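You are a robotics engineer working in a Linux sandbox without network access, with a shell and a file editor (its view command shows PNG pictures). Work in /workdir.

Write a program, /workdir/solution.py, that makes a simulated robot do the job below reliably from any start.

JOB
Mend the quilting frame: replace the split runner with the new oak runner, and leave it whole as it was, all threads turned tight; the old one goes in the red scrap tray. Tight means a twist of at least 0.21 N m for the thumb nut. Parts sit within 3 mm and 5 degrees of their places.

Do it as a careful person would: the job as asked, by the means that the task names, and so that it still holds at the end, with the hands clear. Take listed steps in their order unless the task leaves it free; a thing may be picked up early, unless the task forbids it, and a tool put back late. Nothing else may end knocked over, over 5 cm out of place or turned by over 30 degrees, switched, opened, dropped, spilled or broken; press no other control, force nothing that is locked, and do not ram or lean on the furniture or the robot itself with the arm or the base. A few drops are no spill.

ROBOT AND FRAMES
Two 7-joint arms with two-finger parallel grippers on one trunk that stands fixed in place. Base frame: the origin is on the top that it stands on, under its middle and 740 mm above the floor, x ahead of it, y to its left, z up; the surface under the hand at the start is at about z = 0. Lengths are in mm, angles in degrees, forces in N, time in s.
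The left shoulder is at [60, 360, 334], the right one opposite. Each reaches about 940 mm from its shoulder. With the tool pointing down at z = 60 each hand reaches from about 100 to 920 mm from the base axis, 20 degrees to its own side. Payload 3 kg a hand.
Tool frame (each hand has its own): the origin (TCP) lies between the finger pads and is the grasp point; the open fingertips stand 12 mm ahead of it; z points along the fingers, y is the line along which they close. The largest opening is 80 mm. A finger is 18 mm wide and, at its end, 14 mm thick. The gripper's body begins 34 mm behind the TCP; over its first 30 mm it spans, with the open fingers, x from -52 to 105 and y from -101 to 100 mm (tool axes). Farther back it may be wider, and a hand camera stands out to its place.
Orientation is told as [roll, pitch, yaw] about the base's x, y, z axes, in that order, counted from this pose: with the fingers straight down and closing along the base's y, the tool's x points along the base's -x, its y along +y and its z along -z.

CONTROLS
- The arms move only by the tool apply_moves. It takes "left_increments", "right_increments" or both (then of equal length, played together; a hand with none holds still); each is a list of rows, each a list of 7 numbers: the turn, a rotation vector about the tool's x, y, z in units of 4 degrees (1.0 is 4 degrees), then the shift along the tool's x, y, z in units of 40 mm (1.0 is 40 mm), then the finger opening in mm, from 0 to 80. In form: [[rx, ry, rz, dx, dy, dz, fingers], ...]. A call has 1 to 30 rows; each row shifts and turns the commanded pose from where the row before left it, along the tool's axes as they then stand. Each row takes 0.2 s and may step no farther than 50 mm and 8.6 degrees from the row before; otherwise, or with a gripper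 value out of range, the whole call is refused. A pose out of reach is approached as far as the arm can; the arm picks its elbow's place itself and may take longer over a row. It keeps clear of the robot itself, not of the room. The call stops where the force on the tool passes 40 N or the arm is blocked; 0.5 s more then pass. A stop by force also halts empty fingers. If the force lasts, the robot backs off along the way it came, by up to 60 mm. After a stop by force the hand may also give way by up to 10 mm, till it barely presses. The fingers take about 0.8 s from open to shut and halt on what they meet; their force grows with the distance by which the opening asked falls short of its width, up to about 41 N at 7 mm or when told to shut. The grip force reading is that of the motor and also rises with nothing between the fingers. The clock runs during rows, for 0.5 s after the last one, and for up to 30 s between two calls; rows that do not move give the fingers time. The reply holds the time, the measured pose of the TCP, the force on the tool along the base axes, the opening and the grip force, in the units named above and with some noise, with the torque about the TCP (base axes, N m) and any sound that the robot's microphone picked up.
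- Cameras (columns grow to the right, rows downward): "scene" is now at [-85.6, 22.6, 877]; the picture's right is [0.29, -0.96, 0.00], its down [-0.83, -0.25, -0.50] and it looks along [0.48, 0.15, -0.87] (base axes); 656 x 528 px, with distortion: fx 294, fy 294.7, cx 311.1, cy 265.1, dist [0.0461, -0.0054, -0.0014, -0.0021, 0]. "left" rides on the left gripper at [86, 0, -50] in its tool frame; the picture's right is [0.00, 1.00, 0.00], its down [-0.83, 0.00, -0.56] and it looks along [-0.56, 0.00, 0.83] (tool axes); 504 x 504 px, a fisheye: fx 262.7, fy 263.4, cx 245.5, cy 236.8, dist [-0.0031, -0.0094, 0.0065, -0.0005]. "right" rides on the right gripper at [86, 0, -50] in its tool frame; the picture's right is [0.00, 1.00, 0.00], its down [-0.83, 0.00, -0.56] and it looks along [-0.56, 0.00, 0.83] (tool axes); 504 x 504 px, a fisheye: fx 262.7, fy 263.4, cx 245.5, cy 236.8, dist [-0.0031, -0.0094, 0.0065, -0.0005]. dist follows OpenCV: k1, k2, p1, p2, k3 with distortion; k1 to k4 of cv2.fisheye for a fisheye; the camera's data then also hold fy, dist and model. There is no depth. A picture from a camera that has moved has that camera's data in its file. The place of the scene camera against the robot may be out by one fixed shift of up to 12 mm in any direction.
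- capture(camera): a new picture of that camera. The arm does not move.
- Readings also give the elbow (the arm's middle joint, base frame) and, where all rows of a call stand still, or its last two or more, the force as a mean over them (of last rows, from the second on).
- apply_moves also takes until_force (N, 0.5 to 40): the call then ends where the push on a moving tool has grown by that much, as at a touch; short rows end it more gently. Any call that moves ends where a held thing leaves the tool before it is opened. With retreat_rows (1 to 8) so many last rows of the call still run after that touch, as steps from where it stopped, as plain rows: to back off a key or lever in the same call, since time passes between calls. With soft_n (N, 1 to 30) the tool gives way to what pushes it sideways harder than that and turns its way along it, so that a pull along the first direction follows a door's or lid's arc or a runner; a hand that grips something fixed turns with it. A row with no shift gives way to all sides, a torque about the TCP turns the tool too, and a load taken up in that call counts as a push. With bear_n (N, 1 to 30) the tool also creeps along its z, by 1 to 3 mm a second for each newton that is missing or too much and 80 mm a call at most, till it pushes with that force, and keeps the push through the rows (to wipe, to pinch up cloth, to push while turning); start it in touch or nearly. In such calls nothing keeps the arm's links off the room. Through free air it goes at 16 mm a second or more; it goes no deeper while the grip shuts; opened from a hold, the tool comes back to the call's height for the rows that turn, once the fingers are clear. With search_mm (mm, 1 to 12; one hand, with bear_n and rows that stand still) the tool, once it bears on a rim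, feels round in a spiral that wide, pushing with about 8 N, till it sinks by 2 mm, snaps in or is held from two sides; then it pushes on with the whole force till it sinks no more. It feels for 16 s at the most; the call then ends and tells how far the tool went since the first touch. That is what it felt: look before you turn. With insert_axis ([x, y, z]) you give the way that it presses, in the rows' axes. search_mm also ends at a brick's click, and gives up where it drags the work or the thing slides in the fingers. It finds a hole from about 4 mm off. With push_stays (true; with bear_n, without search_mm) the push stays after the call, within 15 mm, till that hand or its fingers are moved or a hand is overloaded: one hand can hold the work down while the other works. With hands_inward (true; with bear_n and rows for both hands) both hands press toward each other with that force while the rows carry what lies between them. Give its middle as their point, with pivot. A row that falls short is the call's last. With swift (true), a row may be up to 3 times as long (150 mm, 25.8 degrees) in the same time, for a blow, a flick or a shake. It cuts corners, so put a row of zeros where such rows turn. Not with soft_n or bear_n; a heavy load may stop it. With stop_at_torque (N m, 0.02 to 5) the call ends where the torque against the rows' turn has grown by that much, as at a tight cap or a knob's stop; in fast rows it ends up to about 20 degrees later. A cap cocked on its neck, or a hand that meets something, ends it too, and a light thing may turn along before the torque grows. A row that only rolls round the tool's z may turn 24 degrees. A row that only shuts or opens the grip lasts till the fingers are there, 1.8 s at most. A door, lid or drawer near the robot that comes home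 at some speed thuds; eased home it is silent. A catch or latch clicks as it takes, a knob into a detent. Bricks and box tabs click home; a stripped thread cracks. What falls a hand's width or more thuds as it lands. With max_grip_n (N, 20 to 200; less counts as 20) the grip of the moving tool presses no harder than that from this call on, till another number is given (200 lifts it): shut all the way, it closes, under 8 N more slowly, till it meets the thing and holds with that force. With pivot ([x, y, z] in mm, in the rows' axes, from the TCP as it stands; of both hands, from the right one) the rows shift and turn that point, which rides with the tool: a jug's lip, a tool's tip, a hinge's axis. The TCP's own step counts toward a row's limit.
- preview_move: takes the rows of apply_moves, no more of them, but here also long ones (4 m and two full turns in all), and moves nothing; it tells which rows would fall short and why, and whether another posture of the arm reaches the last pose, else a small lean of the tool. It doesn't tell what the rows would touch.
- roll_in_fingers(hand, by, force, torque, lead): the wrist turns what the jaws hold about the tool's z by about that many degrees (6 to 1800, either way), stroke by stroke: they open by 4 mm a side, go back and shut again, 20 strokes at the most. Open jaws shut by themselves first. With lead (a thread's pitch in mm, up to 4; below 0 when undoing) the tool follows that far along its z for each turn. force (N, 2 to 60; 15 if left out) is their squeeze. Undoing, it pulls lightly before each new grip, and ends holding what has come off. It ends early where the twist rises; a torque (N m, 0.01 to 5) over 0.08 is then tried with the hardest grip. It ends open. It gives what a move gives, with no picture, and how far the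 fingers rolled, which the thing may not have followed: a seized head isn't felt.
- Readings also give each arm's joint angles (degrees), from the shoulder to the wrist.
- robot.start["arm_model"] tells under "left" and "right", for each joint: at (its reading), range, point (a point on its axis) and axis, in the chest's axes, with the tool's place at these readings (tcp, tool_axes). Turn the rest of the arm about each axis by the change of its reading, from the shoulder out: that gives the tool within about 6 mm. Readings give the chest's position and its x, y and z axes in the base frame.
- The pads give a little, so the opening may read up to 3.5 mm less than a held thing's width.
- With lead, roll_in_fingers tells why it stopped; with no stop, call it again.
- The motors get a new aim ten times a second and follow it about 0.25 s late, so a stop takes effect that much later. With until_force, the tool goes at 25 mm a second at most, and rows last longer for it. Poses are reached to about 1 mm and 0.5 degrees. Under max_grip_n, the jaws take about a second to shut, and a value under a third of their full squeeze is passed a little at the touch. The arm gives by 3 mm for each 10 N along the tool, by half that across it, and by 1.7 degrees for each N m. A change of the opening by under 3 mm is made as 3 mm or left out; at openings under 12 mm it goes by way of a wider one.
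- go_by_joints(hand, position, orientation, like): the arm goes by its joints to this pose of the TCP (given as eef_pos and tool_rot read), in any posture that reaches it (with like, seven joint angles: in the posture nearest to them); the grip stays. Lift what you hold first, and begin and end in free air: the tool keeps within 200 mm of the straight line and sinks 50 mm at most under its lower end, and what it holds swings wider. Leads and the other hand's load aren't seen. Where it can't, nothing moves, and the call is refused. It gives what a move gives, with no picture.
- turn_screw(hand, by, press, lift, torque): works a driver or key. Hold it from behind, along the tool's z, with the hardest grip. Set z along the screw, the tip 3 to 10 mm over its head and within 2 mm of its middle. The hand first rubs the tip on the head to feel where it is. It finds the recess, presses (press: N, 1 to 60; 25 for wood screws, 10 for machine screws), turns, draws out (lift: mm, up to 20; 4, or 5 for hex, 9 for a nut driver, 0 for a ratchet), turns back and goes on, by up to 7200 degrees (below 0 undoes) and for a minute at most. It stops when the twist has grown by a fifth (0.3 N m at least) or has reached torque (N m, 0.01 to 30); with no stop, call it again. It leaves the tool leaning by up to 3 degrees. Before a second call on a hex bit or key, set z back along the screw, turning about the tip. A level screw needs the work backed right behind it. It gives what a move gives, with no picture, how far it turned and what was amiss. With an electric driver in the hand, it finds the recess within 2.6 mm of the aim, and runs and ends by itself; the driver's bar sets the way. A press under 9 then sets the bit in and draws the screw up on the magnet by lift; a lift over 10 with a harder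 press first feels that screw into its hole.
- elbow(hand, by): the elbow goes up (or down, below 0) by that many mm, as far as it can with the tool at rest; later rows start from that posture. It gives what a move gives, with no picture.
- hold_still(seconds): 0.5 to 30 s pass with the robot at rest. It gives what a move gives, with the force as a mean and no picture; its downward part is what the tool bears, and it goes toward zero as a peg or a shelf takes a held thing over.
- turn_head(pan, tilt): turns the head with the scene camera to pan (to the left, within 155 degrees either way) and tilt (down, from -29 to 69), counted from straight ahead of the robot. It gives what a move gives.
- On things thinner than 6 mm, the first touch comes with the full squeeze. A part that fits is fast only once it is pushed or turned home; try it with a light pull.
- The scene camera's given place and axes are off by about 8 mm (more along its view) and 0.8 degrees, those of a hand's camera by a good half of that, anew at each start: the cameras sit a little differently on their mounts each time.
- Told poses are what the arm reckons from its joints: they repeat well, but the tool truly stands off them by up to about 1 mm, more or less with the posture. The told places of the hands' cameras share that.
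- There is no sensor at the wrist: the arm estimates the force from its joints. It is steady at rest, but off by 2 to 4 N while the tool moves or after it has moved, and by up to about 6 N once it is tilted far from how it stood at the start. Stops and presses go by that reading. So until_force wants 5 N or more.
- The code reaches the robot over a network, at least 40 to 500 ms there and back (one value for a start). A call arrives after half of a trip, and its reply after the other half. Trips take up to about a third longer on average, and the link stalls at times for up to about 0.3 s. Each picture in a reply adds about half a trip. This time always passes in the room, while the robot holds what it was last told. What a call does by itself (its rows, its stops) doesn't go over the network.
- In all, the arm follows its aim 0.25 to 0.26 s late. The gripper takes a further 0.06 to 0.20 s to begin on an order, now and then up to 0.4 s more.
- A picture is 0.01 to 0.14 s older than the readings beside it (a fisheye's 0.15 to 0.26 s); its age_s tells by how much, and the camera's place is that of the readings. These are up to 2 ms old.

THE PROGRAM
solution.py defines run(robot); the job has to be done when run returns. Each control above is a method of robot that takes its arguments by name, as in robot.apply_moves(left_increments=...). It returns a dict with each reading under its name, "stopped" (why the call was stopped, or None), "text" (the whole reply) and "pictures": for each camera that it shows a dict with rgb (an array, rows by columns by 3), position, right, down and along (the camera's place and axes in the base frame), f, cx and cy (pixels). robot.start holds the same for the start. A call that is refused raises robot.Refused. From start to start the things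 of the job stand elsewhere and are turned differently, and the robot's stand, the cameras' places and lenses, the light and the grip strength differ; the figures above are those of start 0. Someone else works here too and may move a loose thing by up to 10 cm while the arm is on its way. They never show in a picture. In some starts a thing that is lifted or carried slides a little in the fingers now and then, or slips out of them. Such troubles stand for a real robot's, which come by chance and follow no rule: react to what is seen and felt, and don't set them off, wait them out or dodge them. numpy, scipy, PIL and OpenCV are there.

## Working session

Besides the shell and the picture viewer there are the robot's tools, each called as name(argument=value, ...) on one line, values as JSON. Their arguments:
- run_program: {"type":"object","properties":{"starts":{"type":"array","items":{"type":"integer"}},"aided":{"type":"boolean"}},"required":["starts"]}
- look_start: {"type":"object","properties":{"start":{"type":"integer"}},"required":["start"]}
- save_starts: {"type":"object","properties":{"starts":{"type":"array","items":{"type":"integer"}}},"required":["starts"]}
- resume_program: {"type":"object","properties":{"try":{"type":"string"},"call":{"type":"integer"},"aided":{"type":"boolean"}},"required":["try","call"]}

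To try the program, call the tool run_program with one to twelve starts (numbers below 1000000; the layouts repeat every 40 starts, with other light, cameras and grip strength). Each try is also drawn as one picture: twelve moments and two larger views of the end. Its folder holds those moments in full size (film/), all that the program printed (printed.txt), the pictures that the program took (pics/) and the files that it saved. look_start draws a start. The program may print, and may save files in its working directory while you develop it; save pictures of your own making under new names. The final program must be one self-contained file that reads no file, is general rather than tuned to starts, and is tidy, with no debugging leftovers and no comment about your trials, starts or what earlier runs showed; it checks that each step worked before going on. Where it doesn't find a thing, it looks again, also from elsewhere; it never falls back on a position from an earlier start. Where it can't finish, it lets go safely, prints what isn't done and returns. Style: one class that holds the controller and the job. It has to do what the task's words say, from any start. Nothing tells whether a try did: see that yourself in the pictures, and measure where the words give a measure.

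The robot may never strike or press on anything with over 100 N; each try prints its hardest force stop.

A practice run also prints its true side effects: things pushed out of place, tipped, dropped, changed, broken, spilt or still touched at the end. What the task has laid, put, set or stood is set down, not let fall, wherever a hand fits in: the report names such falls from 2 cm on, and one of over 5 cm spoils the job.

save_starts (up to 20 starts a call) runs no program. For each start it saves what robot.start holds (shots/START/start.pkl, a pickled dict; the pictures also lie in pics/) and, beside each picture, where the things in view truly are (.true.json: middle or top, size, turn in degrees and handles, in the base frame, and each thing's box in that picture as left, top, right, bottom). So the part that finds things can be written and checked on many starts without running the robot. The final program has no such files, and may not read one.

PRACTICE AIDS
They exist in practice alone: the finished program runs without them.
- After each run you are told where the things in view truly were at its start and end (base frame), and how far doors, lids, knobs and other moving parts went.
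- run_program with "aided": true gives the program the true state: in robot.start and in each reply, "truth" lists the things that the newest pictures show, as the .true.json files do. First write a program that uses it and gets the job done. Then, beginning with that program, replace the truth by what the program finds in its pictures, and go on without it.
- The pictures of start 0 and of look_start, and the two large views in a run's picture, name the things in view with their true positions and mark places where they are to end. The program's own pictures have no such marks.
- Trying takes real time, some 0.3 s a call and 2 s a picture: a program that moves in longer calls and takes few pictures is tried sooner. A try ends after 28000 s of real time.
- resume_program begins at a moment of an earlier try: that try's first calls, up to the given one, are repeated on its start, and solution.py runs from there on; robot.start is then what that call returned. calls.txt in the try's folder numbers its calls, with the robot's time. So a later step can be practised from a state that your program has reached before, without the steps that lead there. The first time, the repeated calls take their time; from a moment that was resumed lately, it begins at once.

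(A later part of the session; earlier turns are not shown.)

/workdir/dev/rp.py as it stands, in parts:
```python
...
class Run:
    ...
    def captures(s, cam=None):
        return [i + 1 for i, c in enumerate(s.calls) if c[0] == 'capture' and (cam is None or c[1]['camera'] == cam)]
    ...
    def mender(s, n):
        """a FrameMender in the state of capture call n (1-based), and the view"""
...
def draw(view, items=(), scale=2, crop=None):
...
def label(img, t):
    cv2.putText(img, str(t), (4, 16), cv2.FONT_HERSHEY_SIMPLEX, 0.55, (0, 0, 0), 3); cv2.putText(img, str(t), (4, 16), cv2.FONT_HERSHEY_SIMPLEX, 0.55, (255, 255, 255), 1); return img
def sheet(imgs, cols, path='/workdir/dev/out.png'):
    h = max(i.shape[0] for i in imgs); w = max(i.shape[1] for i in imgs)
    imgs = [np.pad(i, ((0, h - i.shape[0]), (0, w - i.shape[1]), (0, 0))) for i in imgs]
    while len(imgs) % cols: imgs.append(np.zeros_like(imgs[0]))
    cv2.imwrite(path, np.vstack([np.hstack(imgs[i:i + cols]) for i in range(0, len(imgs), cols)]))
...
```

run_program(starts=[0,1,3,4,5,6,7,9,10,11,12,13], aided=true)

```text
start 0: the program ran to its end; ended at 1798 s after 1122 calls; force stops 0; side effects: none; picture: runs/015_start0/film.png
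truly, at the start (base frame, mm): frame stand middle [427.0, 360.0, 48.0], turned -137.0 degrees; oak runner middle [480.0, 303.0, 59.0], turned -137.0 degrees; oak runner middle [366.0, -37.0, 9.0], turned 4.0 degrees; frame stretcher middle [518.0, 445.0, 75.0], turned -47.0 degrees; frame stretcher middle [335.0, 274.0, 75.0], turned -47.0 degrees; thumb nut middle [465.0, 502.0, 90.0], turned -137.0 degrees; thumb nut middle [571.0, 388.0, 90.0], turned -137.0 degrees; thumb nut middle [282.0, 332.0, 90.0], turned -137.0 degrees; thumb nut middle [388.0, 217.0, 90.0], turned -137.0 degrees; split runner middle [374.0, 417.0, 59.0], turned -137.0 degrees; scrap tray top [380.0, -169.0, 4.0], turned -91.0 degrees; quilting frame leaflet middle [679.0, -114.0, 133.0], turned -91.0 degrees; red doll quilt middle [474.0, 724.0, 19.0], its own corners [[468.0, 718.0, 3.0], [554.0, 779.0, 14.0], [522.0, 641.0, 30.0], [394.0, 636.0, 3.0]], 34% lying open; red scrap tray middle [380.0, -169.0, 11.0], turned -91.0 degrees
truly, at the end (base frame, mm): frame stand middle [429.0, 365.0, 48.0], turned -136.0 degrees; oak runner middle [484.0, 308.0, 59.0], turned -136.0 degrees; oak runner middle [375.0, 421.0, 59.0], turned 44.0 degrees; frame stretcher middle [519.0, 451.0, 75.0], turned 134.0 degrees; frame stretcher middle [340.0, 277.0, 75.0], turned 134.0 degrees; thumb nut middle [465.0, 508.0, 97.0], turned -172.0 degrees; thumb nut middle [573.0, 396.0, 97.0], turned 150.0 degrees; thumb nut middle [285.0, 334.0, 97.0], turned -65.0 degrees; thumb nut middle [394.0, 222.0, 97.0], turned -121.0 degrees; split runner middle [379.0, -164.0, 13.0], turned 179.0 degrees; scrap tray top [380.0, -169.0, 4.0], turned -91.0 degrees
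Setback: thumb nut 4 slipped out of the fingers.
Setback: the right arm found no way.
Setback: stretcher 1 slipped out of the fingers.
Setback: new runner slipped out of the fingers.
Setback: stretcher 2 slipped out of the fingers.
Setback: thumb nut 3 slipped out of the fingers.
The frame is mended.

start 1: the program ran to its end; ended at 1892 s after 1048 calls; force stops 1, the hardest at 40 N; side effects: none; picture: runs/015_start1/film.png
truly, at the start (base frame, mm): frame stand middle [331.0, -171.0, 48.0], turned -43.0 degrees; oak runner middle [384.0, -114.0, 59.0], turned -43.0 degrees; oak runner middle [594.0, 30.0, 9.0], turned 89.0 degrees; frame stretcher middle [240.0, -86.0, 75.0], turned 47.0 degrees; frame stretcher middle [423.0, -256.0, 75.0], turned 47.0 degrees; thumb nut middle [186.0, -143.0, 90.0], turned -43.0 degrees; thumb nut middle [293.0, -29.0, 90.0], turned -43.0 degrees; thumb nut middle [370.0, -314.0, 90.0], turned -43.0 degrees; thumb nut middle [476.0, -199.0, 90.0], turned -43.0 degrees; split runner middle [278.0, -228.0, 59.0], turned -43.0 degrees; scrap tray top [696.0, 17.0, 4.0], turned 7.0 degrees; red scrap tray middle [696.0, 17.0, 11.0], turned 7.0 degrees; quilting frame leaflet middle [659.0, 331.0, 133.0], turned -1.0 degrees; blue doll quilt middle [988.0, 148.0, 22.0], its own corners [[986.0, 60.0, 3.0], [923.0, 177.0, 3.0], [1006.0, 267.0, 9.0], [975.0, 142.0, 72.0]], 27% lying open
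truly, at the end (base frame, mm): frame stand middle [369.0, -127.0, 48.0], turned -43.0 degrees; oak runner middle [422.0, -70.0, 59.0], turned -43.0 degrees; oak runner middle [316.0, -184.0, 59.0], turned -43.0 degrees; frame stretcher middle [277.0, -41.0, 75.0], turned 47.0 degrees; frame stretcher middle [460.0, -212.0, 75.0], turned 47.0 degrees; thumb nut middle [194.0, -8.0, 8.0], turned 98.0 degrees; thumb nut middle [373.0, 132.0, 8.0], turned -39.0 degrees; thumb nut middle [490.0, 72.0, 8.0], turned 166.0 degrees; thumb nut middle [512.0, -8.0, 8.0], turned 117.0 degrees; split runner middle [693.0, 19.0, 13.0], turned 96.0 degrees; scrap tray top [696.0, 17.0, 4.0], turned 7.0 degrees
Setback: thumb nut 3 slipped out of the fingers.
Setback: stretcher 1 slipped out of the fingers.
Setback: new runner slipped out of the fingers.
Setback: new runner slipped out of the fingers.
Setback: the fingers could not be brought round thumb nut 1.
Setback: the fingers could not be brought round thumb nut 1.
Not done: put thumb nut 1 on; put thumb nut 2 on; put thumb nut 3 on; put thumb nut 4 on; leave the frame where it stood.

start 3: the program ran to its end; ended at 2819 s after 808 calls; force stops 0; side effects: runner new on the floor; picture: runs/015_start3/film.png
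truly, at the start (base frame, mm): frame stand middle [286.0, 25.0, 48.0], turned 39.0 degrees; oak runner middle [237.0, 86.0, 59.0], turned 39.0 degrees; oak runner middle [609.0, 12.0, 9.0], turned 84.0 degrees; frame stretcher middle [189.0, -54.0, 75.0], turned 129.0 degrees; frame stretcher middle [383.0, 104.0, 75.0], turned 129.0 degrees; thumb nut middle [238.0, -114.0, 90.0], turned 39.0 degrees; thumb nut middle [140.0, 7.0, 90.0], turned 39.0 degrees; thumb nut middle [432.0, 43.0, 90.0], turned 39.0 degrees; thumb nut middle [334.0, 164.0, 90.0], turned 39.0 degrees; split runner middle [335.0, -35.0, 59.0], turned 39.0 degrees; scrap tray top [718.0, 32.0, 4.0], turned 1.0 degrees; quilting frame leaflet middle [692.0, 322.0, 133.0], turned -1.0 degrees; red scrap tray middle [718.0, 32.0, 11.0], turned 1.0 degrees
truly, at the end (base frame, mm): frame stand middle [307.0, 43.0, 48.0], turned 39.0 degrees; oak runner middle [258.0, 103.0, 59.0], turned 39.0 degrees; oak runner middle [821.0, -710.0, -731.0], turned 26.0 degrees; frame stretcher middle [588.0, -197.0, 7.0], turned -6.0 degrees; frame stretcher middle [448.0, -118.0, 7.0], turned 39.0 degrees; thumb nut middle [368.0, -257.0, 8.0], turned 163.0 degrees; thumb nut middle [509.0, -257.0, 8.0], turned 138.0 degrees; thumb nut middle [427.0, -237.0, 8.0], turned 178.0 degrees; thumb nut middle [748.0, -198.0, 8.0], turned 118.0 degrees; split runner middle [714.0, 35.0, 13.0], turned -89.0 degrees; scrap tray top [718.0, 32.0, 4.0], turned 1.0 degrees
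Setback: stretcher 2 slipped out of the fingers.
Setback: split runner slipped out of the fingers.
Setback: new runner slipped out of the fingers.
Setback: new runner was not found.
Setback: new runner was not found.
Not done: put new runner on; put stretcher 1 on; put stretcher 2 on; put thumb nut 1 on; put thumb nut 2 on; put thumb nut 3 on; put thumb nut 4 on; leave the frame where it stood.

start 4: the program ran to its end; ended at 1674 s after 985 calls; force stops 0; side effects: none; picture: runs/015_start4/film.png
truly, at the start (base frame, mm): frame stand middle [232.0, 117.0, 48.0], turned 10.0 degrees; oak runner middle [219.0, 193.0, 59.0], turned 10.0 degrees; oak runner middle [468.0, 342.0, 9.0], turned 129.0 degrees; frame stretcher middle [109.0, 96.0, 75.0], turned 100.0 degrees; frame stretcher middle [356.0, 138.0, 75.0], turned 100.0 degrees; thumb nut middle [122.0, 19.0, 90.0], turned 10.0 degrees; thumb nut middle [96.0, 172.0, 90.0], turned 10.0 degrees; thumb nut middle [369.0, 61.0, 90.0], turned 10.0 degrees; thumb nut middle [342.0, 215.0, 90.0], turned 10.0 degrees; split runner middle [245.0, 40.0, 59.0], turned 10.0 degrees; scrap tray top [561.0, 449.0, 4.0], turned 37.0 degrees; quilting frame leaflet middle [306.0, 626.0, 133.0], turned 47.0 degrees; red scrap tray middle [561.0, 449.0, 11.0], turned 37.0 degrees
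truly, at the end (base frame, mm): frame stand middle [205.0, 116.0, 48.0], turned 16.0 degrees; oak runner middle [184.0, 190.0, 59.0], turned 16.0 degrees; oak runner middle [226.0, 41.0, 59.0], turned 16.0 degrees; frame stretcher middle [86.0, 81.0, 75.0], turned 106.0 degrees; frame stretcher middle [324.0, 150.0, 75.0], turned 106.0 degrees; thumb nut middle [107.0, 6.0, 97.0], turned -129.0 degrees; thumb nut middle [63.0, 156.0, 97.0], turned 110.0 degrees; thumb nut middle [347.0, 76.0, 97.0], turned 118.0 degrees; thumb nut middle [303.0, 226.0, 97.0], turned -153.0 degrees; split runner middle [562.0, 448.0, 13.0], turned 127.0 degrees; scrap tray top [561.0, 449.0, 4.0], turned 37.0 degrees
Setback: thumb nut 4 slipped out of the fingers.
Setback: split runner slipped out of the fingers.
Setback: new runner slipped out of the fingers.
Setback: stretcher 1 slipped out of the fingers.
Setback: thumb nut 2 slipped out of the fingers.
The frame is mended.

start 5: the program ran to its end; ended at 1658 s after 743 calls; force stops 0; side effects: runner new on the floor; frame nut was dropped, not set down; runner new was dropped, not set down; frame nut was dropped, not set down; picture: runs/015_start5/film.png
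truly, at the start (base frame, mm): frame stand middle [319.0, 359.0, 48.0], turned -74.0 degrees; oak runner middle [394.0, 381.0, 59.0], turned -74.0 degrees; oak runner middle [263.0, -19.0, 9.0], turned 3.0 degrees; frame stretcher middle [284.0, 479.0, 75.0], turned 16.0 degrees; frame stretcher middle [355.0, 239.0, 75.0], turned 16.0 degrees; thumb nut middle [209.0, 457.0, 90.0], turned -74.0 degrees; thumb nut middle [359.0, 501.0, 90.0], turned -74.0 degrees; thumb nut middle [280.0, 217.0, 90.0], turned -74.0 degrees; thumb nut middle [430.0, 261.0, 90.0], turned -74.0 degrees; split runner middle [245.0, 337.0, 59.0], turned -74.0 degrees; scrap tray top [270.0, -164.0, 4.0], turned -102.0 degrees; quilting frame leaflet middle [577.0, -141.0, 133.0], turned -92.0 degrees; red doll quilt middle [374.0, 724.0, 19.0], its own corners [[368.0, 718.0, 3.0], [454.0, 779.0, 14.0], [422.0, 641.0, 30.0], [294.0, 636.0, 3.0]], 34% lying open; red scrap tray middle [270.0, -164.0, 11.0], turned -102.0 degrees
truly, at the end (base frame, mm): frame stand middle [463.0, 401.0, 48.0], turned -73.0 degrees; oak runner middle [604.0, 473.0, 49.0], turned -35.0 degrees; frame stretcher middle [322.0, 181.0, 7.0], turned 174.0 degrees; frame stretcher middle [302.0, 82.0, 7.0], turned 17.0 degrees; thumb nut middle [522.0, 142.0, 8.0], turned -92.0 degrees; thumb nut middle [384.0, 42.0, 8.0], turned 106.0 degrees; thumb nut middle [201.0, 122.0, 8.0], turned 132.0 degrees; thumb nut middle [140.0, 64.0, 8.0], turned -126.0 degrees; split runner middle [269.0, -161.0, 13.0], turned 168.0 degrees; scrap tray top [270.0, -164.0, 4.0], turned -102.0 degrees
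Setback: thumb nut 2 slipped out of the fingers.
Setback: the right arm found no way.
Setback: thumb nut 3 slipped out of the fingers.
Setback: stretcher 2 slipped out of the fingers.
Setback: new runner slipped out of the fingers.
Setback: there was no bare ground under new runner.
Setback: the frame has moved.
Setback: the frame has moved.
Setback: there was no bare ground under new runner.
Not done: put new runner on; put stretcher 1 on; put stretcher 2 on; put thumb nut 1 on; put thumb nut 2 on; put thumb nut 3 on; put thumb nut 4 on; leave the frame where it stood.

start 6: the program ran to its end; ended at 2165 s after 1125 calls; force stops 102, the hardest at 58 N; side effects: none; picture: runs/015_start6/film.png
truly, at the start (base frame, mm): frame stand middle [238.0, -67.0, 48.0], turned -23.0 degrees; oak runner middle [269.0, 5.0, 59.0], turned -23.0 degrees; oak runner middle [583.0, 6.0, 9.0], turned 89.0 degrees; frame stretcher middle [123.0, -18.0, 75.0], turned 67.0 degrees; frame stretcher middle [353.0, -116.0, 75.0], turned 67.0 degrees; thumb nut middle [92.0, -89.0, 90.0], turned -23.0 degrees; thumb nut middle [154.0, 54.0, 90.0], turned -23.0 degrees; thumb nut middle [322.0, -188.0, 90.0], turned -23.0 degrees; thumb nut middle [384.0, -44.0, 90.0], turned -23.0 degrees; split runner middle [207.0, -139.0, 59.0], turned -23.0 degrees; scrap tray top [712.0, 22.0, 4.0], turned -1.0 degrees; quilting frame leaflet middle [688.0, 330.0, 133.0], turned -2.0 degrees; red scrap tray middle [712.0, 22.0, 11.0], turned -1.0 degrees
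truly, at the end (base frame, mm): frame stand middle [258.0, -128.0, 48.0], turned -29.0 degrees; oak runner middle [295.0, -58.0, 59.0], turned -29.0 degrees; oak runner middle [220.0, -196.0, 59.0], turned 151.0 degrees; frame stretcher middle [259.0, -190.0, 29.0], turned 26.0 degrees; frame stretcher middle [367.0, -187.0, 75.0], turned 61.0 degrees; thumb nut middle [345.0, 202.0, 8.0], turned 180.0 degrees; thumb nut middle [512.0, -144.0, 8.0], turned 136.0 degrees; thumb nut middle [505.0, 103.0, 8.0], turned 153.0 degrees; thumb nut middle [504.0, 22.0, 8.0], turned 54.0 degrees; split runner middle [709.0, 20.0, 13.0], turned 89.0 degrees; scrap tray top [712.0, 22.0, 4.0], turned -1.0 degrees
Setback: thumb nut 1 slipped out of the fingers.
Setback: thumb nut 3 slipped out of the fingers.
Setback: stretcher 1 slipped out of the fingers.
Setback: split runner slipped out of the fingers.
Setback: new runner slipped out of the fingers.
Setback: stretcher 2 slipped out of the fingers.
Setback: the fingers could not be brought round stretcher 2.
Setback: the fingers could not be brought round stretcher 2.
Not done: put stretcher 2 on; put thumb nut 1 on; put thumb nut 2 on; put thumb nut 3 on; put thumb nut 4 on; leave the frame where it stood.

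start 7: the program ran to its end; ended at 2579 s after 1273 calls; force stops 0; side effects: none; picture: runs/015_start7/film.png
truly, at the start (base frame, mm): frame stand middle [363.0, 16.0, 48.0], turned 2.0 degrees; oak runner middle [361.0, 94.0, 59.0], turned 2.0 degrees; oak runner middle [482.0, 361.0, 9.0], turned 143.0 degrees; frame stretcher middle [238.0, 12.0, 75.0], turned 92.0 degrees; frame stretcher middle [488.0, 20.0, 75.0], turned 92.0 degrees; thumb nut middle [241.0, -66.0, 90.0], turned 2.0 degrees; thumb nut middle [236.0, 90.0, 90.0], turned 2.0 degrees; thumb nut middle [490.0, -58.0, 90.0], turned 2.0 degrees; thumb nut middle [486.0, 98.0, 90.0], turned 2.0 degrees; split runner middle [366.0, -62.0, 59.0], turned 2.0 degrees; scrap tray top [550.0, 441.0, 4.0], turned 45.0 degrees; red scrap tray middle [550.0, 441.0, 11.0], turned 45.0 degrees; quilting frame leaflet middle [317.0, 632.0, 133.0], turned 42.0 degrees; blue doll quilt middle [665.0, 732.0, 22.0], its own corners [[726.0, 669.0, 3.0], [599.0, 707.0, 3.0], [594.0, 829.0, 9.0], [661.0, 719.0, 72.0]], 27% lying open
truly, at the end (base frame, mm): frame stand middle [361.0, 46.0, 48.0], turned 2.0 degrees; oak runner middle [358.0, 124.0, 59.0], turned 2.0 degrees; oak runner middle [302.0, -219.0, 9.0], turned -13.0 degrees; frame stretcher middle [369.0, 270.0, 7.0], turned 135.0 degrees; frame stretcher middle [645.0, 202.0, 7.0], turned -177.0 degrees; thumb nut middle [642.0, 125.0, 8.0], turned 153.0 degrees; thumb nut middle [382.0, -135.0, 8.0], turned -7.0 degrees; thumb nut middle [462.0, -155.0, 8.0], turned -141.0 degrees; thumb nut middle [623.0, 56.0, 8.0], turned 144.0 degrees; split runner middle [548.0, 438.0, 13.0], turned -45.0 degrees; scrap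 tray top [551.0, 441.0, 4.0], turned 45.0 degrees
Setback: thumb nut 2 slipped out of the fingers.
Setback: new runner slipped out of the fingers.
Setback: the fingers could not be brought round new runner.
Setback: the fingers could not be brought round new runner.
Setback: new runner could not be set upright.
Setback: new runner could not be set upright.
Setback: new runner slipped out of the fingers.
Not done: put new runner on; put stretcher 1 on; put stretcher 2 on; put thumb nut 1 on; put thumb nut 2 on; put thumb nut 3 on; put thumb nut 4 on; leave the frame where it stood.

start 9: the program ran to its end; ended at 1778 s after 1046 calls; force stops 0; side effects: frame nut was dropped, not set down; runner new was dropped, not set down; frame nut was dropped, not set down; runner split was dropped, not set down; picture: runs/015_start9/film.png
truly, at the start (base frame, mm): frame stand middle [228.0, 25.0, 48.0], turned -64.0 degrees; oak runner middle [298.0, 59.0, 59.0], turned -64.0 degrees; oak runner middle [577.0, -6.0, 9.0], turned 76.0 degrees; frame stretcher middle [172.0, 137.0, 75.0], turned 26.0 degrees; frame stretcher middle [283.0, -87.0, 75.0], turned 26.0 degrees; thumb nut middle [102.0, 102.0, 90.0], turned -64.0 degrees; thumb nut middle [242.0, 171.0, 90.0], turned -64.0 degrees; thumb nut middle [214.0, -122.0, 90.0], turned -64.0 degrees; thumb nut middle [353.0, -52.0, 90.0], turned -64.0 degrees; split runner middle [158.0, -10.0, 59.0], turned -64.0 degrees; scrap tray top [696.0, 18.0, 4.0], turned -2.0 degrees; quilting frame leaflet middle [667.0, 330.0, 133.0], turned -4.0 degrees; red scrap tray middle [696.0, 18.0, 11.0], turned -2.0 degrees
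truly, at the end (base frame, mm): frame stand middle [227.0, 26.0, 48.0], turned -64.0 degrees; oak runner middle [297.0, 60.0, 59.0], turned -64.0 degrees; oak runner middle [157.0, -9.0, 59.0], turned 116.0 degrees; frame stretcher middle [172.0, 138.0, 75.0], turned 26.0 degrees; frame stretcher middle [282.0, -86.0, 75.0], turned 26.0 degrees; thumb nut middle [102.0, 104.0, 97.0], turned 104.0 degrees; thumb nut middle [242.0, 173.0, 97.0], turned -76.0 degrees; thumb nut middle [212.0, -120.0, 97.0], turned -135.0 degrees; thumb nut middle [352.0, -52.0, 97.0], turned 173.0 degrees; split runner middle [694.0, 20.0, 13.0], turned -91.0 degrees; scrap tray top [697.0, 18.0, 4.0], turned -1.0 degrees
Setback: thumb nut 2 slipped out of the fingers.
Setback: split runner slipped out of the fingers.
Setback: new runner slipped out of the fingers.
Setback: new runner slipped out of the fingers.
Setback: stretcher 1 slipped out of the fingers.
Setback: stretcher 2 slipped out of the fingers.
Setback: thumb nut 4 slipped out of the fingers.
The frame is mended.

start 10: the program ran to its end; ended at 2235 s after 534 calls; force stops 0; side effects: frame nut on the floor; picture: runs/015_start10/film.png
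truly, at the start (base frame, mm): frame stand middle [504.0, 341.0, 48.0], turned -85.0 degrees; oak runner middle [581.0, 348.0, 59.0], turned -85.0 degrees; oak runner middle [351.0, -46.0, 9.0], turned -5.0 degrees; frame stretcher middle [492.0, 465.0, 75.0], turned 5.0 degrees; frame stretcher middle [515.0, 216.0, 75.0], turned 5.0 degrees; thumb nut middle [415.0, 458.0, 90.0], turned -85.0 degrees; thumb nut middle [570.0, 472.0, 90.0], turned -85.0 degrees; thumb nut middle [437.0, 209.0, 90.0], turned -85.0 degrees; thumb nut middle [593.0, 223.0, 90.0], turned -85.0 degrees; split runner middle [426.0, 334.0, 59.0], turned -85.0 degrees; scrap tray top [367.0, -163.0, 4.0], turned -86.0 degrees; quilting frame leaflet middle [675.0, -103.0, 133.0], turned -87.0 degrees; red doll quilt middle [474.0, 724.0, 19.0], its own corners [[468.0, 718.0, 3.0], [554.0, 779.0, 14.0], [522.0, 641.0, 30.0], [394.0, 636.0, 3.0]], 34% lying open; red scrap tray middle [367.0, -163.0, 11.0], turned -86.0 degrees
truly, at the end (base frame, mm): frame stand middle [501.0, 369.0, 48.0], turned -85.0 degrees; oak runner middle [579.0, 376.0, 59.0], turned -85.0 degrees; oak runner middle [351.0, -46.0, 9.0], turned -5.0 degrees; frame stretcher middle [490.0, 494.0, 75.0], turned 5.0 degrees; frame stretcher middle [512.0, 245.0, 75.0], turned 5.0 degrees; thumb nut middle [412.0, 487.0, 90.0], turned -85.0 degrees; thumb nut middle [442.0, 30.0, 8.0], turned 65.0 degrees; thumb nut middle [382.0, 30.0, 8.0], turned 39.0 degrees; split runner middle [423.0, 363.0, 59.0], turned -85.0 degrees; scrap tray top [367.0, -163.0, 4.0], turned -86.0 degrees
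Setback: thumb nut 3 slipped out of the fingers.
Setback: thumb nut 3 was not found.
Setback: thumb nut 3 was not found.
Not done: take thumb nut 3 off; take thumb nut 4 off; take stretcher 1 off; take stretcher 2 off; put the split runner in the scrap tray; put new runner on; put stretcher 1 on; put stretcher 2 on; put

start 11: the program ran to its end; ended at 1594 s after 1086 calls; force stops 97, the hardest at 55 N; side effects: none; picture: runs/015_start11/film.png
truly, at the start (base frame, mm): frame stand middle [240.0, -109.0, 48.0], turned -54.0 degrees; oak runner middle [303.0, -63.0, 59.0], turned -54.0 degrees; oak runner middle [572.0, -1.0, 9.0], turned 82.0 degrees; frame stretcher middle [166.0, -8.0, 75.0], turned 36.0 degrees; frame stretcher middle [314.0, -210.0, 75.0], turned 36.0 degrees; thumb nut middle [103.0, -54.0, 90.0], turned -54.0 degrees; thumb nut middle [229.0, 38.0, 90.0], turned -54.0 degrees; thumb nut middle [251.0, -256.0, 90.0], turned -54.0 degrees; thumb nut middle [377.0, -164.0, 90.0], turned -54.0 degrees; split runner middle [177.0, -155.0, 59.0], turned -54.0 degrees; scrap tray top [707.0, 21.0, 4.0], turned 6.0 degrees; red scrap tray middle [707.0, 21.0, 11.0], turned 6.0 degrees; quilting frame leaflet middle [650.0, 342.0, 133.0], turned 0.0 degrees
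truly, at the end (base frame, mm): frame stand middle [277.0, -139.0, 48.0], turned -54.0 degrees; oak runner middle [341.0, -93.0, 59.0], turned -54.0 degrees; oak runner middle [213.0, -185.0, 59.0], turned 126.0 degrees; frame stretcher middle [516.0, -258.0, 7.0], turned 12.0 degrees; frame stretcher middle [289.0, -219.0, 42.0], turned 17.0 degrees; thumb nut middle [317.0, 182.0, 8.0], turned 159.0 degrees; thumb nut middle [250.0, 146.0, 8.0], turned 41.0 degrees; thumb nut middle [633.0, -150.0, 8.0], turned 150.0 degrees; thumb nut middle [687.0, -215.0, 8.0], turned 86.0 degrees; split runner middle [706.0, 17.0, 13.0], turned 97.0 degrees; scrap tray top [707.0, 21.0, 4.0], turned 6.0 degrees
Setback: thumb nut 2 slipped out of the fingers.
Setback: thumb nut 3 slipped out of the fingers.
Setback: new runner slipped out of the fingers.
Setback: stretcher 1 slipped out of the fingers.
Setback: the fingers could not be brought round stretcher 1.
Setback: the fingers could not be brought round stretcher 1.
Not done: put stretcher 1 on; put stretcher 2 on; put thumb nut 1 on; put thumb nut 2 on; put thumb nut 3 on; put thumb nut 4 on; leave the frame where it stood.

start 12: the program ran to its end; ended at 4091 s after 1711 calls; force stops 0; side effects: runner split is still touched; picture: runs/015_start12/film.png
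truly, at the start (base frame, mm): frame stand middle [266.0, -59.0, 48.0], turned 35.0 degrees; oak runner middle [221.0, 5.0, 59.0], turned 35.0 degrees; oak runner middle [596.0, 9.0, 9.0], turned 96.0 degrees; frame stretcher middle [163.0, -130.0, 75.0], turned 125.0 degrees; frame stretcher middle [369.0, 12.0, 75.0], turned 125.0 degrees; thumb nut middle [207.0, -194.0, 90.0], turned 35.0 degrees; thumb nut middle [119.0, -66.0, 90.0], turned 35.0 degrees; thumb nut middle [413.0, -52.0, 90.0], turned 35.0 degrees; thumb nut middle [324.0, 76.0, 90.0], turned 35.0 degrees; split runner middle [310.0, -123.0, 59.0], turned 35.0 degrees; scrap tray top [704.0, 27.0, 4.0], turned -1.0 degrees; quilting frame leaflet middle [655.0, 330.0, 133.0], turned 4.0 degrees; red scrap tray middle [704.0, 27.0, 11.0], turned -1.0 degrees
truly, at the end (base frame, mm): frame stand middle [283.0, 23.0, 48.0], turned 35.0 degrees; oak runner middle [238.0, 88.0, 59.0], turned 35.0 degrees; oak runner middle [600.0, 10.0, 9.0], turned 97.0 degrees; frame stretcher middle [364.0, -278.0, 7.0], turned 12.0 degrees; frame stretcher middle [522.0, -177.0, 7.0], turned -10.0 degrees; thumb nut middle [535.0, -246.0, 8.0], turned -141.0 degrees; thumb nut middle [215.0, 174.0, 8.0], turned 131.0 degrees; thumb nut middle [274.0, 215.0, 8.0], turned 15.0 degrees; thumb nut middle [716.0, -206.0, 8.0], turned 124.0 degrees; split runner middle [388.0, -388.0, 545.0], turned -5.0 degrees; scrap tray top [704.0, 27.0, 4.0], turned -1.0 degrees
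Setback: thumb nut 2 slipped out of the fingers.
Setback: stretcher 1 slipped out of the fingers.
Setback: split runner slipped out of the fingers.
Setback: split runner could not be set upright.
Setback: split runner could not be set upright.
Not done: put the split runner in the scrap tray; put new runner on; put stretcher 1 on; put stretcher 2 on; put thumb nut 1 on; put thumb nut 2 on; put thumb nut 3 on; put thumb nut 4 on; leave the f

start 13: the program ran to its end; ended at 2639 s after 1286 calls; force stops 1, the hardest at 40 N; side effects: runner split is still touched; picture: runs/015_start13/film.png
truly, at the start (base frame, mm): frame stand middle [317.0, -82.0, 48.0], turned 16.0 degrees; oak runner middle [296.0, -7.0, 59.0], turned 16.0 degrees; oak runner middle [581.0, 18.0, 9.0], turned 95.0 degrees; frame stretcher middle [197.0, -116.0, 75.0], turned 106.0 degrees; frame stretcher middle [438.0, -47.0, 75.0], turned 106.0 degrees; thumb nut middle [219.0, -191.0, 90.0], turned 16.0 degrees; thumb nut middle [176.0, -41.0, 90.0], turned 16.0 degrees; thumb nut middle [459.0, -122.0, 90.0], turned 16.0 degrees; thumb nut middle [416.0, 28.0, 90.0], turned 16.0 degrees; split runner middle [339.0, -157.0, 59.0], turned 16.0 degrees; scrap tray top [700.0, 26.0, 4.0], turned -8.0 degrees; quilting frame leaflet middle [662.0, 319.0, 133.0], turned 0.0 degrees; red scrap tray middle [700.0, 26.0, 11.0], turned -8.0 degrees
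truly, at the end (base frame, mm): frame stand middle [301.0, -24.0, 48.0], turned 16.0 degrees; oak runner middle [279.0, 50.0, 59.0], turned 16.0 degrees; oak runner middle [579.0, 19.0, 9.0], turned 96.0 degrees; frame stretcher middle [381.0, -245.0, 7.0], turned -7.0 degrees; frame stretcher middle [520.0, -185.0, 7.0], turned 174.0 degrees; thumb nut middle [362.0, 256.0, 8.0], turned -177.0 degrees; thumb nut middle [181.0, 176.0, 8.0], turned 79.0 degrees; thumb nut middle [280.0, 196.0, 8.0], turned -158.0 degrees; thumb nut middle [701.0, -204.0, 8.0], turned 112.0 degrees; split runner middle [387.0, -389.0, 545.0], turned -5.0 degrees; scrap tray top [700.0, 26.0, 4.0], turned -8.0 degrees
Setback: split runner slipped out of the fingers.
Setback: split runner could not be set upright.
Setback: split runner could not be set upright.
Setback: split runner slipped out of the fingers.
Not done: put the split runner in the scrap tray; put new runner on; put stretcher 1 on; put stretcher 2 on; put thumb nut 1 on; put thumb nut 2 on; put thumb nut 3 on; put thumb nut 4 on; leave the f
```

```bash
cd /workdir/runs; for s in 0 4 9 ; do grep -a "^FOUND" 015_start$s/trace.txt | sed 's/size \[[^]]*\]//; s/mid \[[^]]*\]//' | cut -c7-150; done | head -30; for s in 12 13 7; do echo == $s; grep -a "^FOUND\|^CAND\|^DROP" 015_start$s/trace.txt | sed 's/size \[[^]]*\]//; s/mid \[[^]]*\]//' | awk '/DROP.*runner/{f=1} f' | cut -c1-160 | head -9; done
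```

```text
#213 thumb nut 4 roll 180 (489.2 1.4 -0.6 y-0.2) [-0.  1.]  truth [489.0, 1.0, 8.0]  yaw -138.0 tilt 180 err 0.8
#349 stretcher 1 roll 0 (359.9 315.5 0.3 y127.4) [ 3. -0.]  truth [360.0, 315.0, 7.0]  yaw -53.0 tilt 0 err 0.8
#504 new runner roll 0 (507.1 214.2 15.1 y24.7) [-0. -0.]  truth [508.0, 214.0, 24.0]  yaw 25.0 tilt 0 err 1.0
#661 stretcher 2 roll 0 (536.0 215.8 0.0 y55.1) [-1.  0.]  truth [536.0, 216.0, 7.0]  yaw -125.0 tilt 0 err 0.1
#948 thumb nut 3 roll 0 (490.8 294.4 -0.1 y-0.2) [0. 1.]  truth [490.0, 294.0, 8.0]  yaw -41.0 tilt 0 err 1.0
#209 thumb nut 4 roll 0 (647.7 127.2 -0.4 y-0.1) [-1. -0.]  truth [647.0, 128.0, 8.0]  yaw -40.0 tilt 0 err 1.0
#354 split runner roll 180 (295.4 8.7 50.0 y8.5) [0. 0.]  truth [295.0, 9.0, 59.0]  yaw 8.0 tilt 180 err 0.5
#485 new runner roll 0 (432.6 76.3 43.2 y47.7) [11. 16.]  truth [435.0, 77.0, 52.0]  yaw 48.0 tilt 19 err 0.5
#611 stretcher 1 roll 0 (545.4 114.1 -0.3 y141.0) [-0. -0.]  truth [545.0, 114.0, 7.0]  yaw 141.0 tilt 180 err 0.5
#790 thumb nut 2 roll 0 (554.5 167.2 -0.7 y-0.8) [-1. -1.]  truth [553.0, 168.0, 8.0]  yaw 104.0 tilt 0 err 1.6
#136 thumb nut 2 roll 90 (560.8 114.0 0.6 y135.7) [-1.  3.]  truth [560.0, 114.0, 14.0]  yaw -47.0 tilt 90 err 0.5
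#203 thumb nut 2 roll 0 (537.2 -361.7 -0.3 y-1.4) [1. 4.]  truth [538.0, -362.0, 8.0]  yaw -106.0 tilt 0 err 0.5
#393 split runner roll 0 (572.8 37.7 17.4 y108.7) [1. 0.]  truth [573.0, 38.0, 27.0]  yaw -71.0 tilt 0 err 0.7
#454 new runner roll 0 (173.9 -41.0 -0.2 y114.5) [ 1. -0.]  truth [173.0, -40.0, 9.0]  yaw 115.0 tilt 0 err 1.4
#482 new runner roll 0 (125.5 -37.0 -0.2 y133.2) [2. 0.]  truth [125.0, -36.0, 9.0]  yaw 133.0 tilt 0 err 1.2
#582 stretcher 1 roll 0 (407.1 -138.4 -0.7 y46.2) [-1. -0.]  truth [406.0, -138.0, 7.0]  yaw 46.0 tilt 0 err 1.3
#662 stretcher 2 roll 0 (289.7 154.5 67.6 y28.4) [-0. -0.]  truth [289.0, 155.0, 75.0]  yaw 28.0 tilt 0 err 1.0
#893 thumb nut 4 roll 180 (531.7 -135.9 -1.1 y-0.2) [-0.  0.]  truth [531.0, -136.0, 8.0]  yaw -170.0 tilt 180 err 1.3
== 12
DROP #448 split runner tray plain
CAND ['r90 fit(550.6 37.1 -0.4 y-86.9) s0.73 n383 d0.36', 'r0 fit(549.6 88.4 9.9 y93.0) s0.43 n236 d0.56']
FOUND #461 split runner roll 90 (550.6 37.1 -0.4 y-86.9) [-0.  0.]  truth [551.0, 38.0, 15.0]  yaw 93.0 tilt 90 err 1.0
CAND ['r90 fit(470.3 -401.5 -0.5 y12.2) s0.69 n327 d0.38', 'r180 fit(576.8 -238.5 40.2 y168.6) s0.38 n143 d0.65']
CAND ['r90 fit(470.3 -401.6 -0.5 y12.2) s0.77 n351 d0.38', 'r180 fit(559.9 -208.2 15.0 y169.1) s0.40 n153 d0.77']
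FOUND #532 split runner roll 90 (470.3 -401.6 -0.5 y12.2) [1. 0.]  truth [470.0, -401.0, 15.0]  yaw 12.0 tilt 90 err 0.9
CAND ['r90 fit(457.8 -352.8 -0.5 y-167.6) s0.78 n364 d0.39', 'r0 fit(569.2 -189.6 8.9 y166.6) s0.36 n139 d0.78']
FOUND #574 split runner roll 90 (457.8 -352.8 -0.5 y-167.6) [0. 0.]  truth [458.0, -352.0, 15.0]  yaw 12.0 tilt 90 err 0.9
CAND ['r90 fit(467.6 -399.7 -0.6 y12.6) s0.67 n320 d0.45', 'r180 fit(573.6 -224.5 27.8 y172.3) s0.36 n138 d0.94']
== 13
DROP #294 split runner tray plain
CAND ['r90 fit(572.5 35.1 18.0 y53.8) s0.92 n589 d0.22', 'r180 fit(634.5 -0.9 2.8 y82.3) s0.44 n224 d0.59']
FOUND #307 split runner roll 90 (572.5 35.1 18.0 y53.8) [-1. -0.]  truth [572.0, 35.0, 33.0]  yaw 54.0 tilt 90 err 0.4
CAND ['r90 fit(456.7 -336.7 -0.3 y15.9) s0.88 n474 d0.30', 'r0 fit(506.7 -321.7 3.0 y17.0) s0.36 n194 d0.51']
FOUND #374 split runner roll 90 (456.7 -336.7 -0.3 y15.9) [ 0. -0.]  truth [456.0, -338.0, 15.0]  yaw 16.0 tilt 90 err 1.5
CAND ['r90 fit(453.2 -338.9 -0.6 y16.5) s0.88 n473 d0.29', 'r0 fit(501.6 -320.8 8.3 y16.6) s0.43 n233 d0.59']
FOUND #434 split runner roll 90 (453.2 -338.9 -0.6 y16.5) [-0. -0.]  truth [453.0, -340.0, 15.0]  yaw 17.0 tilt 90 err 1.3
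CAND ['r90 fit(453.3 -338.7 0.1 y16.9) s0.89 n488 d0.31', 'r0 fit(501.2 -320.6 9.3 y17.0) s0.43 n232 d0.64']
FOUND #510 split runner roll 90 (453.3 -338.7 0.1 y16.9) [ 0. -0.]  truth [453.0, -339.0, 15.0]  yaw 17.0 tilt 90 err 0.4
== 7
DROP #408 new runner seat plain
CAND ['r180 fit(516.3 262.0 7.3 y95.3) s0.89 n437 d0.23', 'r90 fit(582.2 444.5 -2.9 y136.9) s0.83 n255 d1.74']
FOUND #421 new runner roll 180 (516.3 262.0 7.3 y95.3) [-31.   0.]  truth [511.0, 262.0, 15.0]  yaw 95.0 tilt 149 err 0.9
CAND ['r90 fit(503.0 260.2 -0.7 y97.0) s0.87 n436 d0.30', 'r180 fit(520.4 407.6 31.8 y135.0) s0.71 n300 d0.45']
FOUND #580 new runner roll 90 (503.0 260.2 -0.7 y97.0) [-0.  0.]  truth [502.0, 261.0, 15.0]  yaw 97.0 tilt 90 err 1.4
CAND ['r90 fit(312.7 -193.6 -0.0 y-19.7) s0.79 n447 d0.27', 'r180 fit(318.2 -198.5 -2.7 y160.3) s0.43 n222 d0.68']
FOUND #632 new runner roll 90 (312.7 -193.6 -0.0 y-19.7) [ 0. -0.]  truth [312.0, -193.0, 15.0]  yaw -20.0 tilt 90 err 1.0
CAND ['r90 fit(311.8 -193.7 -0.3 y-20.7) s0.82 n462 d0.25', 'r0 fit(329.0 -206.4 14.6 y159.2) s0.37 n242 d1.00']
FOUND #688 new runner roll 90 (311.8 -193.7 -0.3 y-20.7) [0. 0.]  truth [311.0, -192.0, 15.0]  yaw -21.0 tilt 90 err 1.9
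```

```bash
cd /workdir/runs; f() { grep -av "follow\|recognise" 015_start$1/trace.txt | sed 's/size \[[^]]*\]//; s/mid \[[^]]*\]//' | awk -v p="$2" '$0~p{f=1} f' | cut -c1-165 | head -$3; }; echo == 1; f 1 "transfer thumb nut 1 seat" 16; grep -a '!!' 015_start1/trace.txt | grep -a 40 | cut -c1-120; echo == 5; f 5 "DROP.*new runner" 30; echo == 6; f 6 "DROP.*stretcher 2 seat" 16; echo == 11;  f 11 "DROP.*stretcher 1 seat" 14; grep -ah REFUSED 015_start[05]/trace.txt | cut -c1-150 | uniq -c
```

```text
== 1
 1404.8 #767 >transfer thumb nut 1 seat
 1404.8 #767  >take thumb nut 1 seat
 1412.4 #772   see_loose view thumb nut 1 -> True 
 1415.8 #776   see_loose view thumb nut 1 -> False 
 1415.8 #776   >sight thumb nut 1
 1426.3 #781    see_loose view thumb nut 1 280 90 -> True 
 1426.3 #781   sight -> None 
 1436.4 #786   see_loose view thumb nut 1 -> True 
 1439.8 #790   see_loose view thumb nut 1 -> False 
 1439.8 #790   >sight thumb nut 1
 1450.4 #795    see_loose view thumb nut 1 280 90 -> True 
 1450.4 #795   sight -> None 
 1460.5 #800   see_loose view thumb nut 1 -> True 
 1463.8 #804   see_loose view thumb nut 1 -> False 
 1463.8 #804   >sight thumb nut 1
 1474.4 #809    see_loose view thumb nut 1 280 90 -> True 
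  892.0 #408   !! apply_moves None ['heard: thud']
== 5
DROP #578 new runner seat side
 1242.3 #578  keep_spot new runner -> None (302.5 82.1 0.0 y16.7)
 1253.5 #581   !! apply_moves None ['heard: thud']
 1254.7 #582  let_go left 0 -> None (302.5 82.1 174.6 y-163.5) F[-1.0, -0.7, -0.3] w37.4
Setback: new runner slipped out of the fingers.
 1254.7 #582 >transfer new runner seat
 1254.7 #582  >take new runner seat
 1254.7 #582   >find_lost new runner
 1264.9 #586    see_frame view 30 -> False (462.5 402.1 0.5 y-73.3)
 1271.4 #589    see_frame view 30 -> False (462.5 402.1 0.5 y-73.3)
 1277.9 #592    see_frame view 30 -> False (462.5 402.1 0.5 y-73.3)
CAND ['r180 fit(318.8 34.1 11.3 y17.3) s0.91 n472 d0.21', 'r180 fit(256.1 -86.9 55.4 y167.5) s0.56 n201 d0.57']
 1277.9 #592   find_lost -> None 
FOUND #592 new runner roll 180 (318.8 34.1 11.3 y17.3) [-2. -4.]  truth [318.0, 34.0, 21.0]  yaw 17.0 tilt 175 err 0.8
 1312.5 #596   see_loose view new runner -> True 
 1317.0 #600   see_loose view new runner -> True 
 1326.8 #608   settle right (317.1 34.0 46.2 y-162.8) -> None [ 0.19 -0.07  0.14  0.24 -0.05  0.03]
 1329.5 #609   touch_down right 30.13 8.00 -> 29.97 (317.0 35.0 30.0 y-162.8) F[-0.4, -0.5, 1.7] w44.2
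 1333.8 #613   draw_off right (316.7 35.3 42.5 y-162.9) 8.00 -> None (317.1 35.7 42.3 y-162.9) F[-0.9, -1.5, -0.1] w29.4
 1335.7 #614  take -> right 
 1335.7 #614  >set_upright right
 1335.7 #614   >pass_over right
 1362.9 #632    settle left (484.7 49.9 399.3 y0.0) -> None [-0.42 -0.   -0.4  -0.05 -0.05 -0.29]
 1373.9 #637   pass_over -> left 
 1373.9 #637   >lay_down left spot
 1373.9 #637    keep_spot new runner -> None (302.5 82.1 0.0 y16.7)
 1395.2 #644    touch_down left 13.07 -> 33.46 (268.4 71.8 33.5 y-163.0) F[0.9, 0.2, 0.0] w29.4
 1398.2 #647    touch_down left 13.07 9.00 -> 33.16 (268.5 71.4 33.2 y-163.3) F[-0.1, -0.4, 0.5] w29.4
Setback: there was no bare ground under new runner.
 1400.2 #648 >transfer new runner seat
== 6
DROP #708 stretcher 2 seat plain
 1448.4 #712  let_go right 0 -> None (334.8 -33.0 150.3 y38.9) F[-0.5, 1.6, -1.9] w35.2
Setback: stretcher 2 slipped out of the fingers.
 1448.4 #712 >transfer stretcher 2 seat
 1448.4 #712  >take stretcher 2 seat
 1448.4 #712   >find_lost stretcher 2
 1452.2 #715    see_frame view 30 -> True (262.6 -79.4 0.0 y-23.1)
 1458.0 #718    see_frame view 30 -> True (262.5 -79.7 0.4 y-23.0)
 1464.0 #721    see_frame view 30 -> True (262.6 -79.4 -0.3 y-23.0)
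CAND ['r0 fit(276.1 -139.9 22.0 y36.3) s0.95 n371 d0.20', 'r0 fit(317.3 -109.7 31.7 y36.3) s0.82 n330 d0.21']
 1464.0 #721   find_lost -> None 
FOUND #721 stretcher 2 roll 0 (276.1 -139.9 22.0 y36.3) [  6. -11.]  truth [276.0, -141.0, 29.0]  yaw 36.0 tilt 12 err 0.6
 1492.9 #726   see_loose view stretcher 2 -> True 
 1497.3 #730   see_loose view stretcher 2 -> True 
 1499.8 #731   !! apply_moves stopped in row 4 (left hand): the force on the tool passed its limit at 45 N (the readings are from after the stop); the commanded pose
 1501.2 #732   !! apply_moves stopped in row 2 (left hand): the force on the tool passed its limit at 53 N (the readings are from after the stop); the commanded pose
== 11
DROP #701 stretcher 1 seat plain
 1212.4 #705  let_go left 0 -> None (391.6 -162.8 150.5 y11.3) F[-0.3, -2.1, 0.5] w34.9
Setback: stretcher 1 slipped out of the fingers.
 1212.4 #705 >transfer stretcher 1 seat
 1212.4 #705  >take stretcher 1 seat
 1212.4 #705   >find_lost stretcher 1
 1218.3 #709    see_frame view 30 -> True (276.2 -118.1 0.0 y-55.0)
 1223.3 #712    see_frame view 30 -> True (276.5 -118.0 0.4 y-55.1)
 1227.6 #715    see_frame view 30 -> True (276.0 -117.9 -0.6 y-55.0)
CAND ['r0 fit(294.1 -205.6 35.3 y22.5) s0.93 n377 d0.21', 'r0 fit(248.5 -224.6 19.3 y22.5) s0.70 n231 d0.30']
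 1227.6 #715   find_lost -> None 
FOUND #715 stretcher 1 roll 0 (294.1 -205.6 35.3 y22.5) [  3. -18.]  truth [292.0, -207.0, 42.0]  yaw 22.0 tilt 18 err 0.3
 1255.8 #720   see_loose view stretcher 1 -> True 
 1259.1 #724   see_loose view stretcher 1 -> True 
      4 REFUSED go_by_joints {'hand': 'right', 'position': [537.0148722962136, 301.540665150456, 180.0], 'orientation': [0.0, 0.0, 107.48914370407071], 'like'
      1 REFUSED go_by_joints {'hand': 'left', 'position': [424.95743837524776, 357.61207989781076, 150.0], 'orientation': [0.0, 0.0, -46.61735540528238], 'lik
      4 REFUSED go_by_joints {'hand': 'right', 'position': [535.4303717613986, 296.349392829452, 180.0], 'orientation': [0.0, 0.0, 41.69236417944078], 'like':
```

```bash
cd /workdir/dev; python3 - <<'E'
from rp import *
ims=[]
for name,caps in (('015_start1',(776,)),('015_start6',(721,730)),('015_start11',(715,)),('015_start5',(592,))):
    R=Run(name)
    for n in caps:
        m,v=R.mender(n); ims.append(label(draw(v,scale=1),name[4:]+' #%d'%n))
R=Run('015_start5'); n=[c for c in R.captures() if c>650][0]; m,v=R.mender(n); ims.append(label(draw(v,scale=1),'5 #%d'%n))
sheet(ims,3)
E
cd ../runs; grep -a -B1 "#776 .*see_loose" 015_start1/trace.txt | cut -c1-170; grep -av "follow\|recognise" 015_start5/trace.txt | awk '/#648 >transfer/{f=1} f' | cut -c1-150 | head -24
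```

```text
 1415.8 #776    recognise view (511.7 -7.3 0.0 y-139.4) 130 2.00 0 [10,10,1.50,0.10] f -> fit(511.9 -7.2 0.9 y-139.0) s0.67 n34 d0.62 
 1415.8 #776   see_loose view thumb nut 1 -> False 
 1400.2 #648 >transfer new runner seat
 1400.2 #648  >put_on left
 1403.8 #651   see_frame view -> False (462.5 402.1 0.5 y-73.3)
 1407.4 #654   see_frame view -> False (462.5 402.1 0.5 y-73.3)
 1411.1 #657   see_frame view -> True (462.2 401.7 -0.6 y-73.1)
 1411.1 #657   studs view -> (462.2 401.7 -0.6 y-73.1) [-0.  0.  0.  0.  0.  0.]
 1416.0 #661   see_frame view -> False (462.2 401.7 -0.6 y-73.1)
Setback: the frame has moved.
 1416.0 #661 >transfer new runner seat
 1416.0 #661  >put_on left
 1421.6 #665   see_frame view -> False (462.2 401.7 -0.6 y-73.1)
 1425.3 #668   see_frame view -> False (462.2 401.7 -0.6 y-73.1)
 1429.0 #671   see_frame view -> True (462.5 401.7 -0.3 y-73.1)
 1429.0 #671   studs view -> (462.5 401.7 -0.3 y-73.1) [-0.01  0.    0.    0.    0.   -0.  ]
 1433.8 #675   see_frame view -> False (462.5 401.7 -0.3 y-73.1)
Setback: the frame has moved.
 1433.8 #675 >transfer new runner seat
 1433.8 #675  >put_on left
 1439.5 #679   see_frame view -> False (462.5 401.7 -0.3 y-73.1)
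 1443.1 #682   see_frame view -> False (462.5 401.7 -0.3 y-73.1)
 1446.6 #685   see_frame view -> True (462.4 401.8 -0.7 y-73.1)
 1446.6 #685   studs view -> (462.4 401.8 -0.7 y-73.1) [ 0.   -0.02  0.    0.    0.   -0.  ]
 1451.5 #689   see_frame view -> False (462.4 401.8 -0.7 y-73.1)
Setback: the frame has moved.
```

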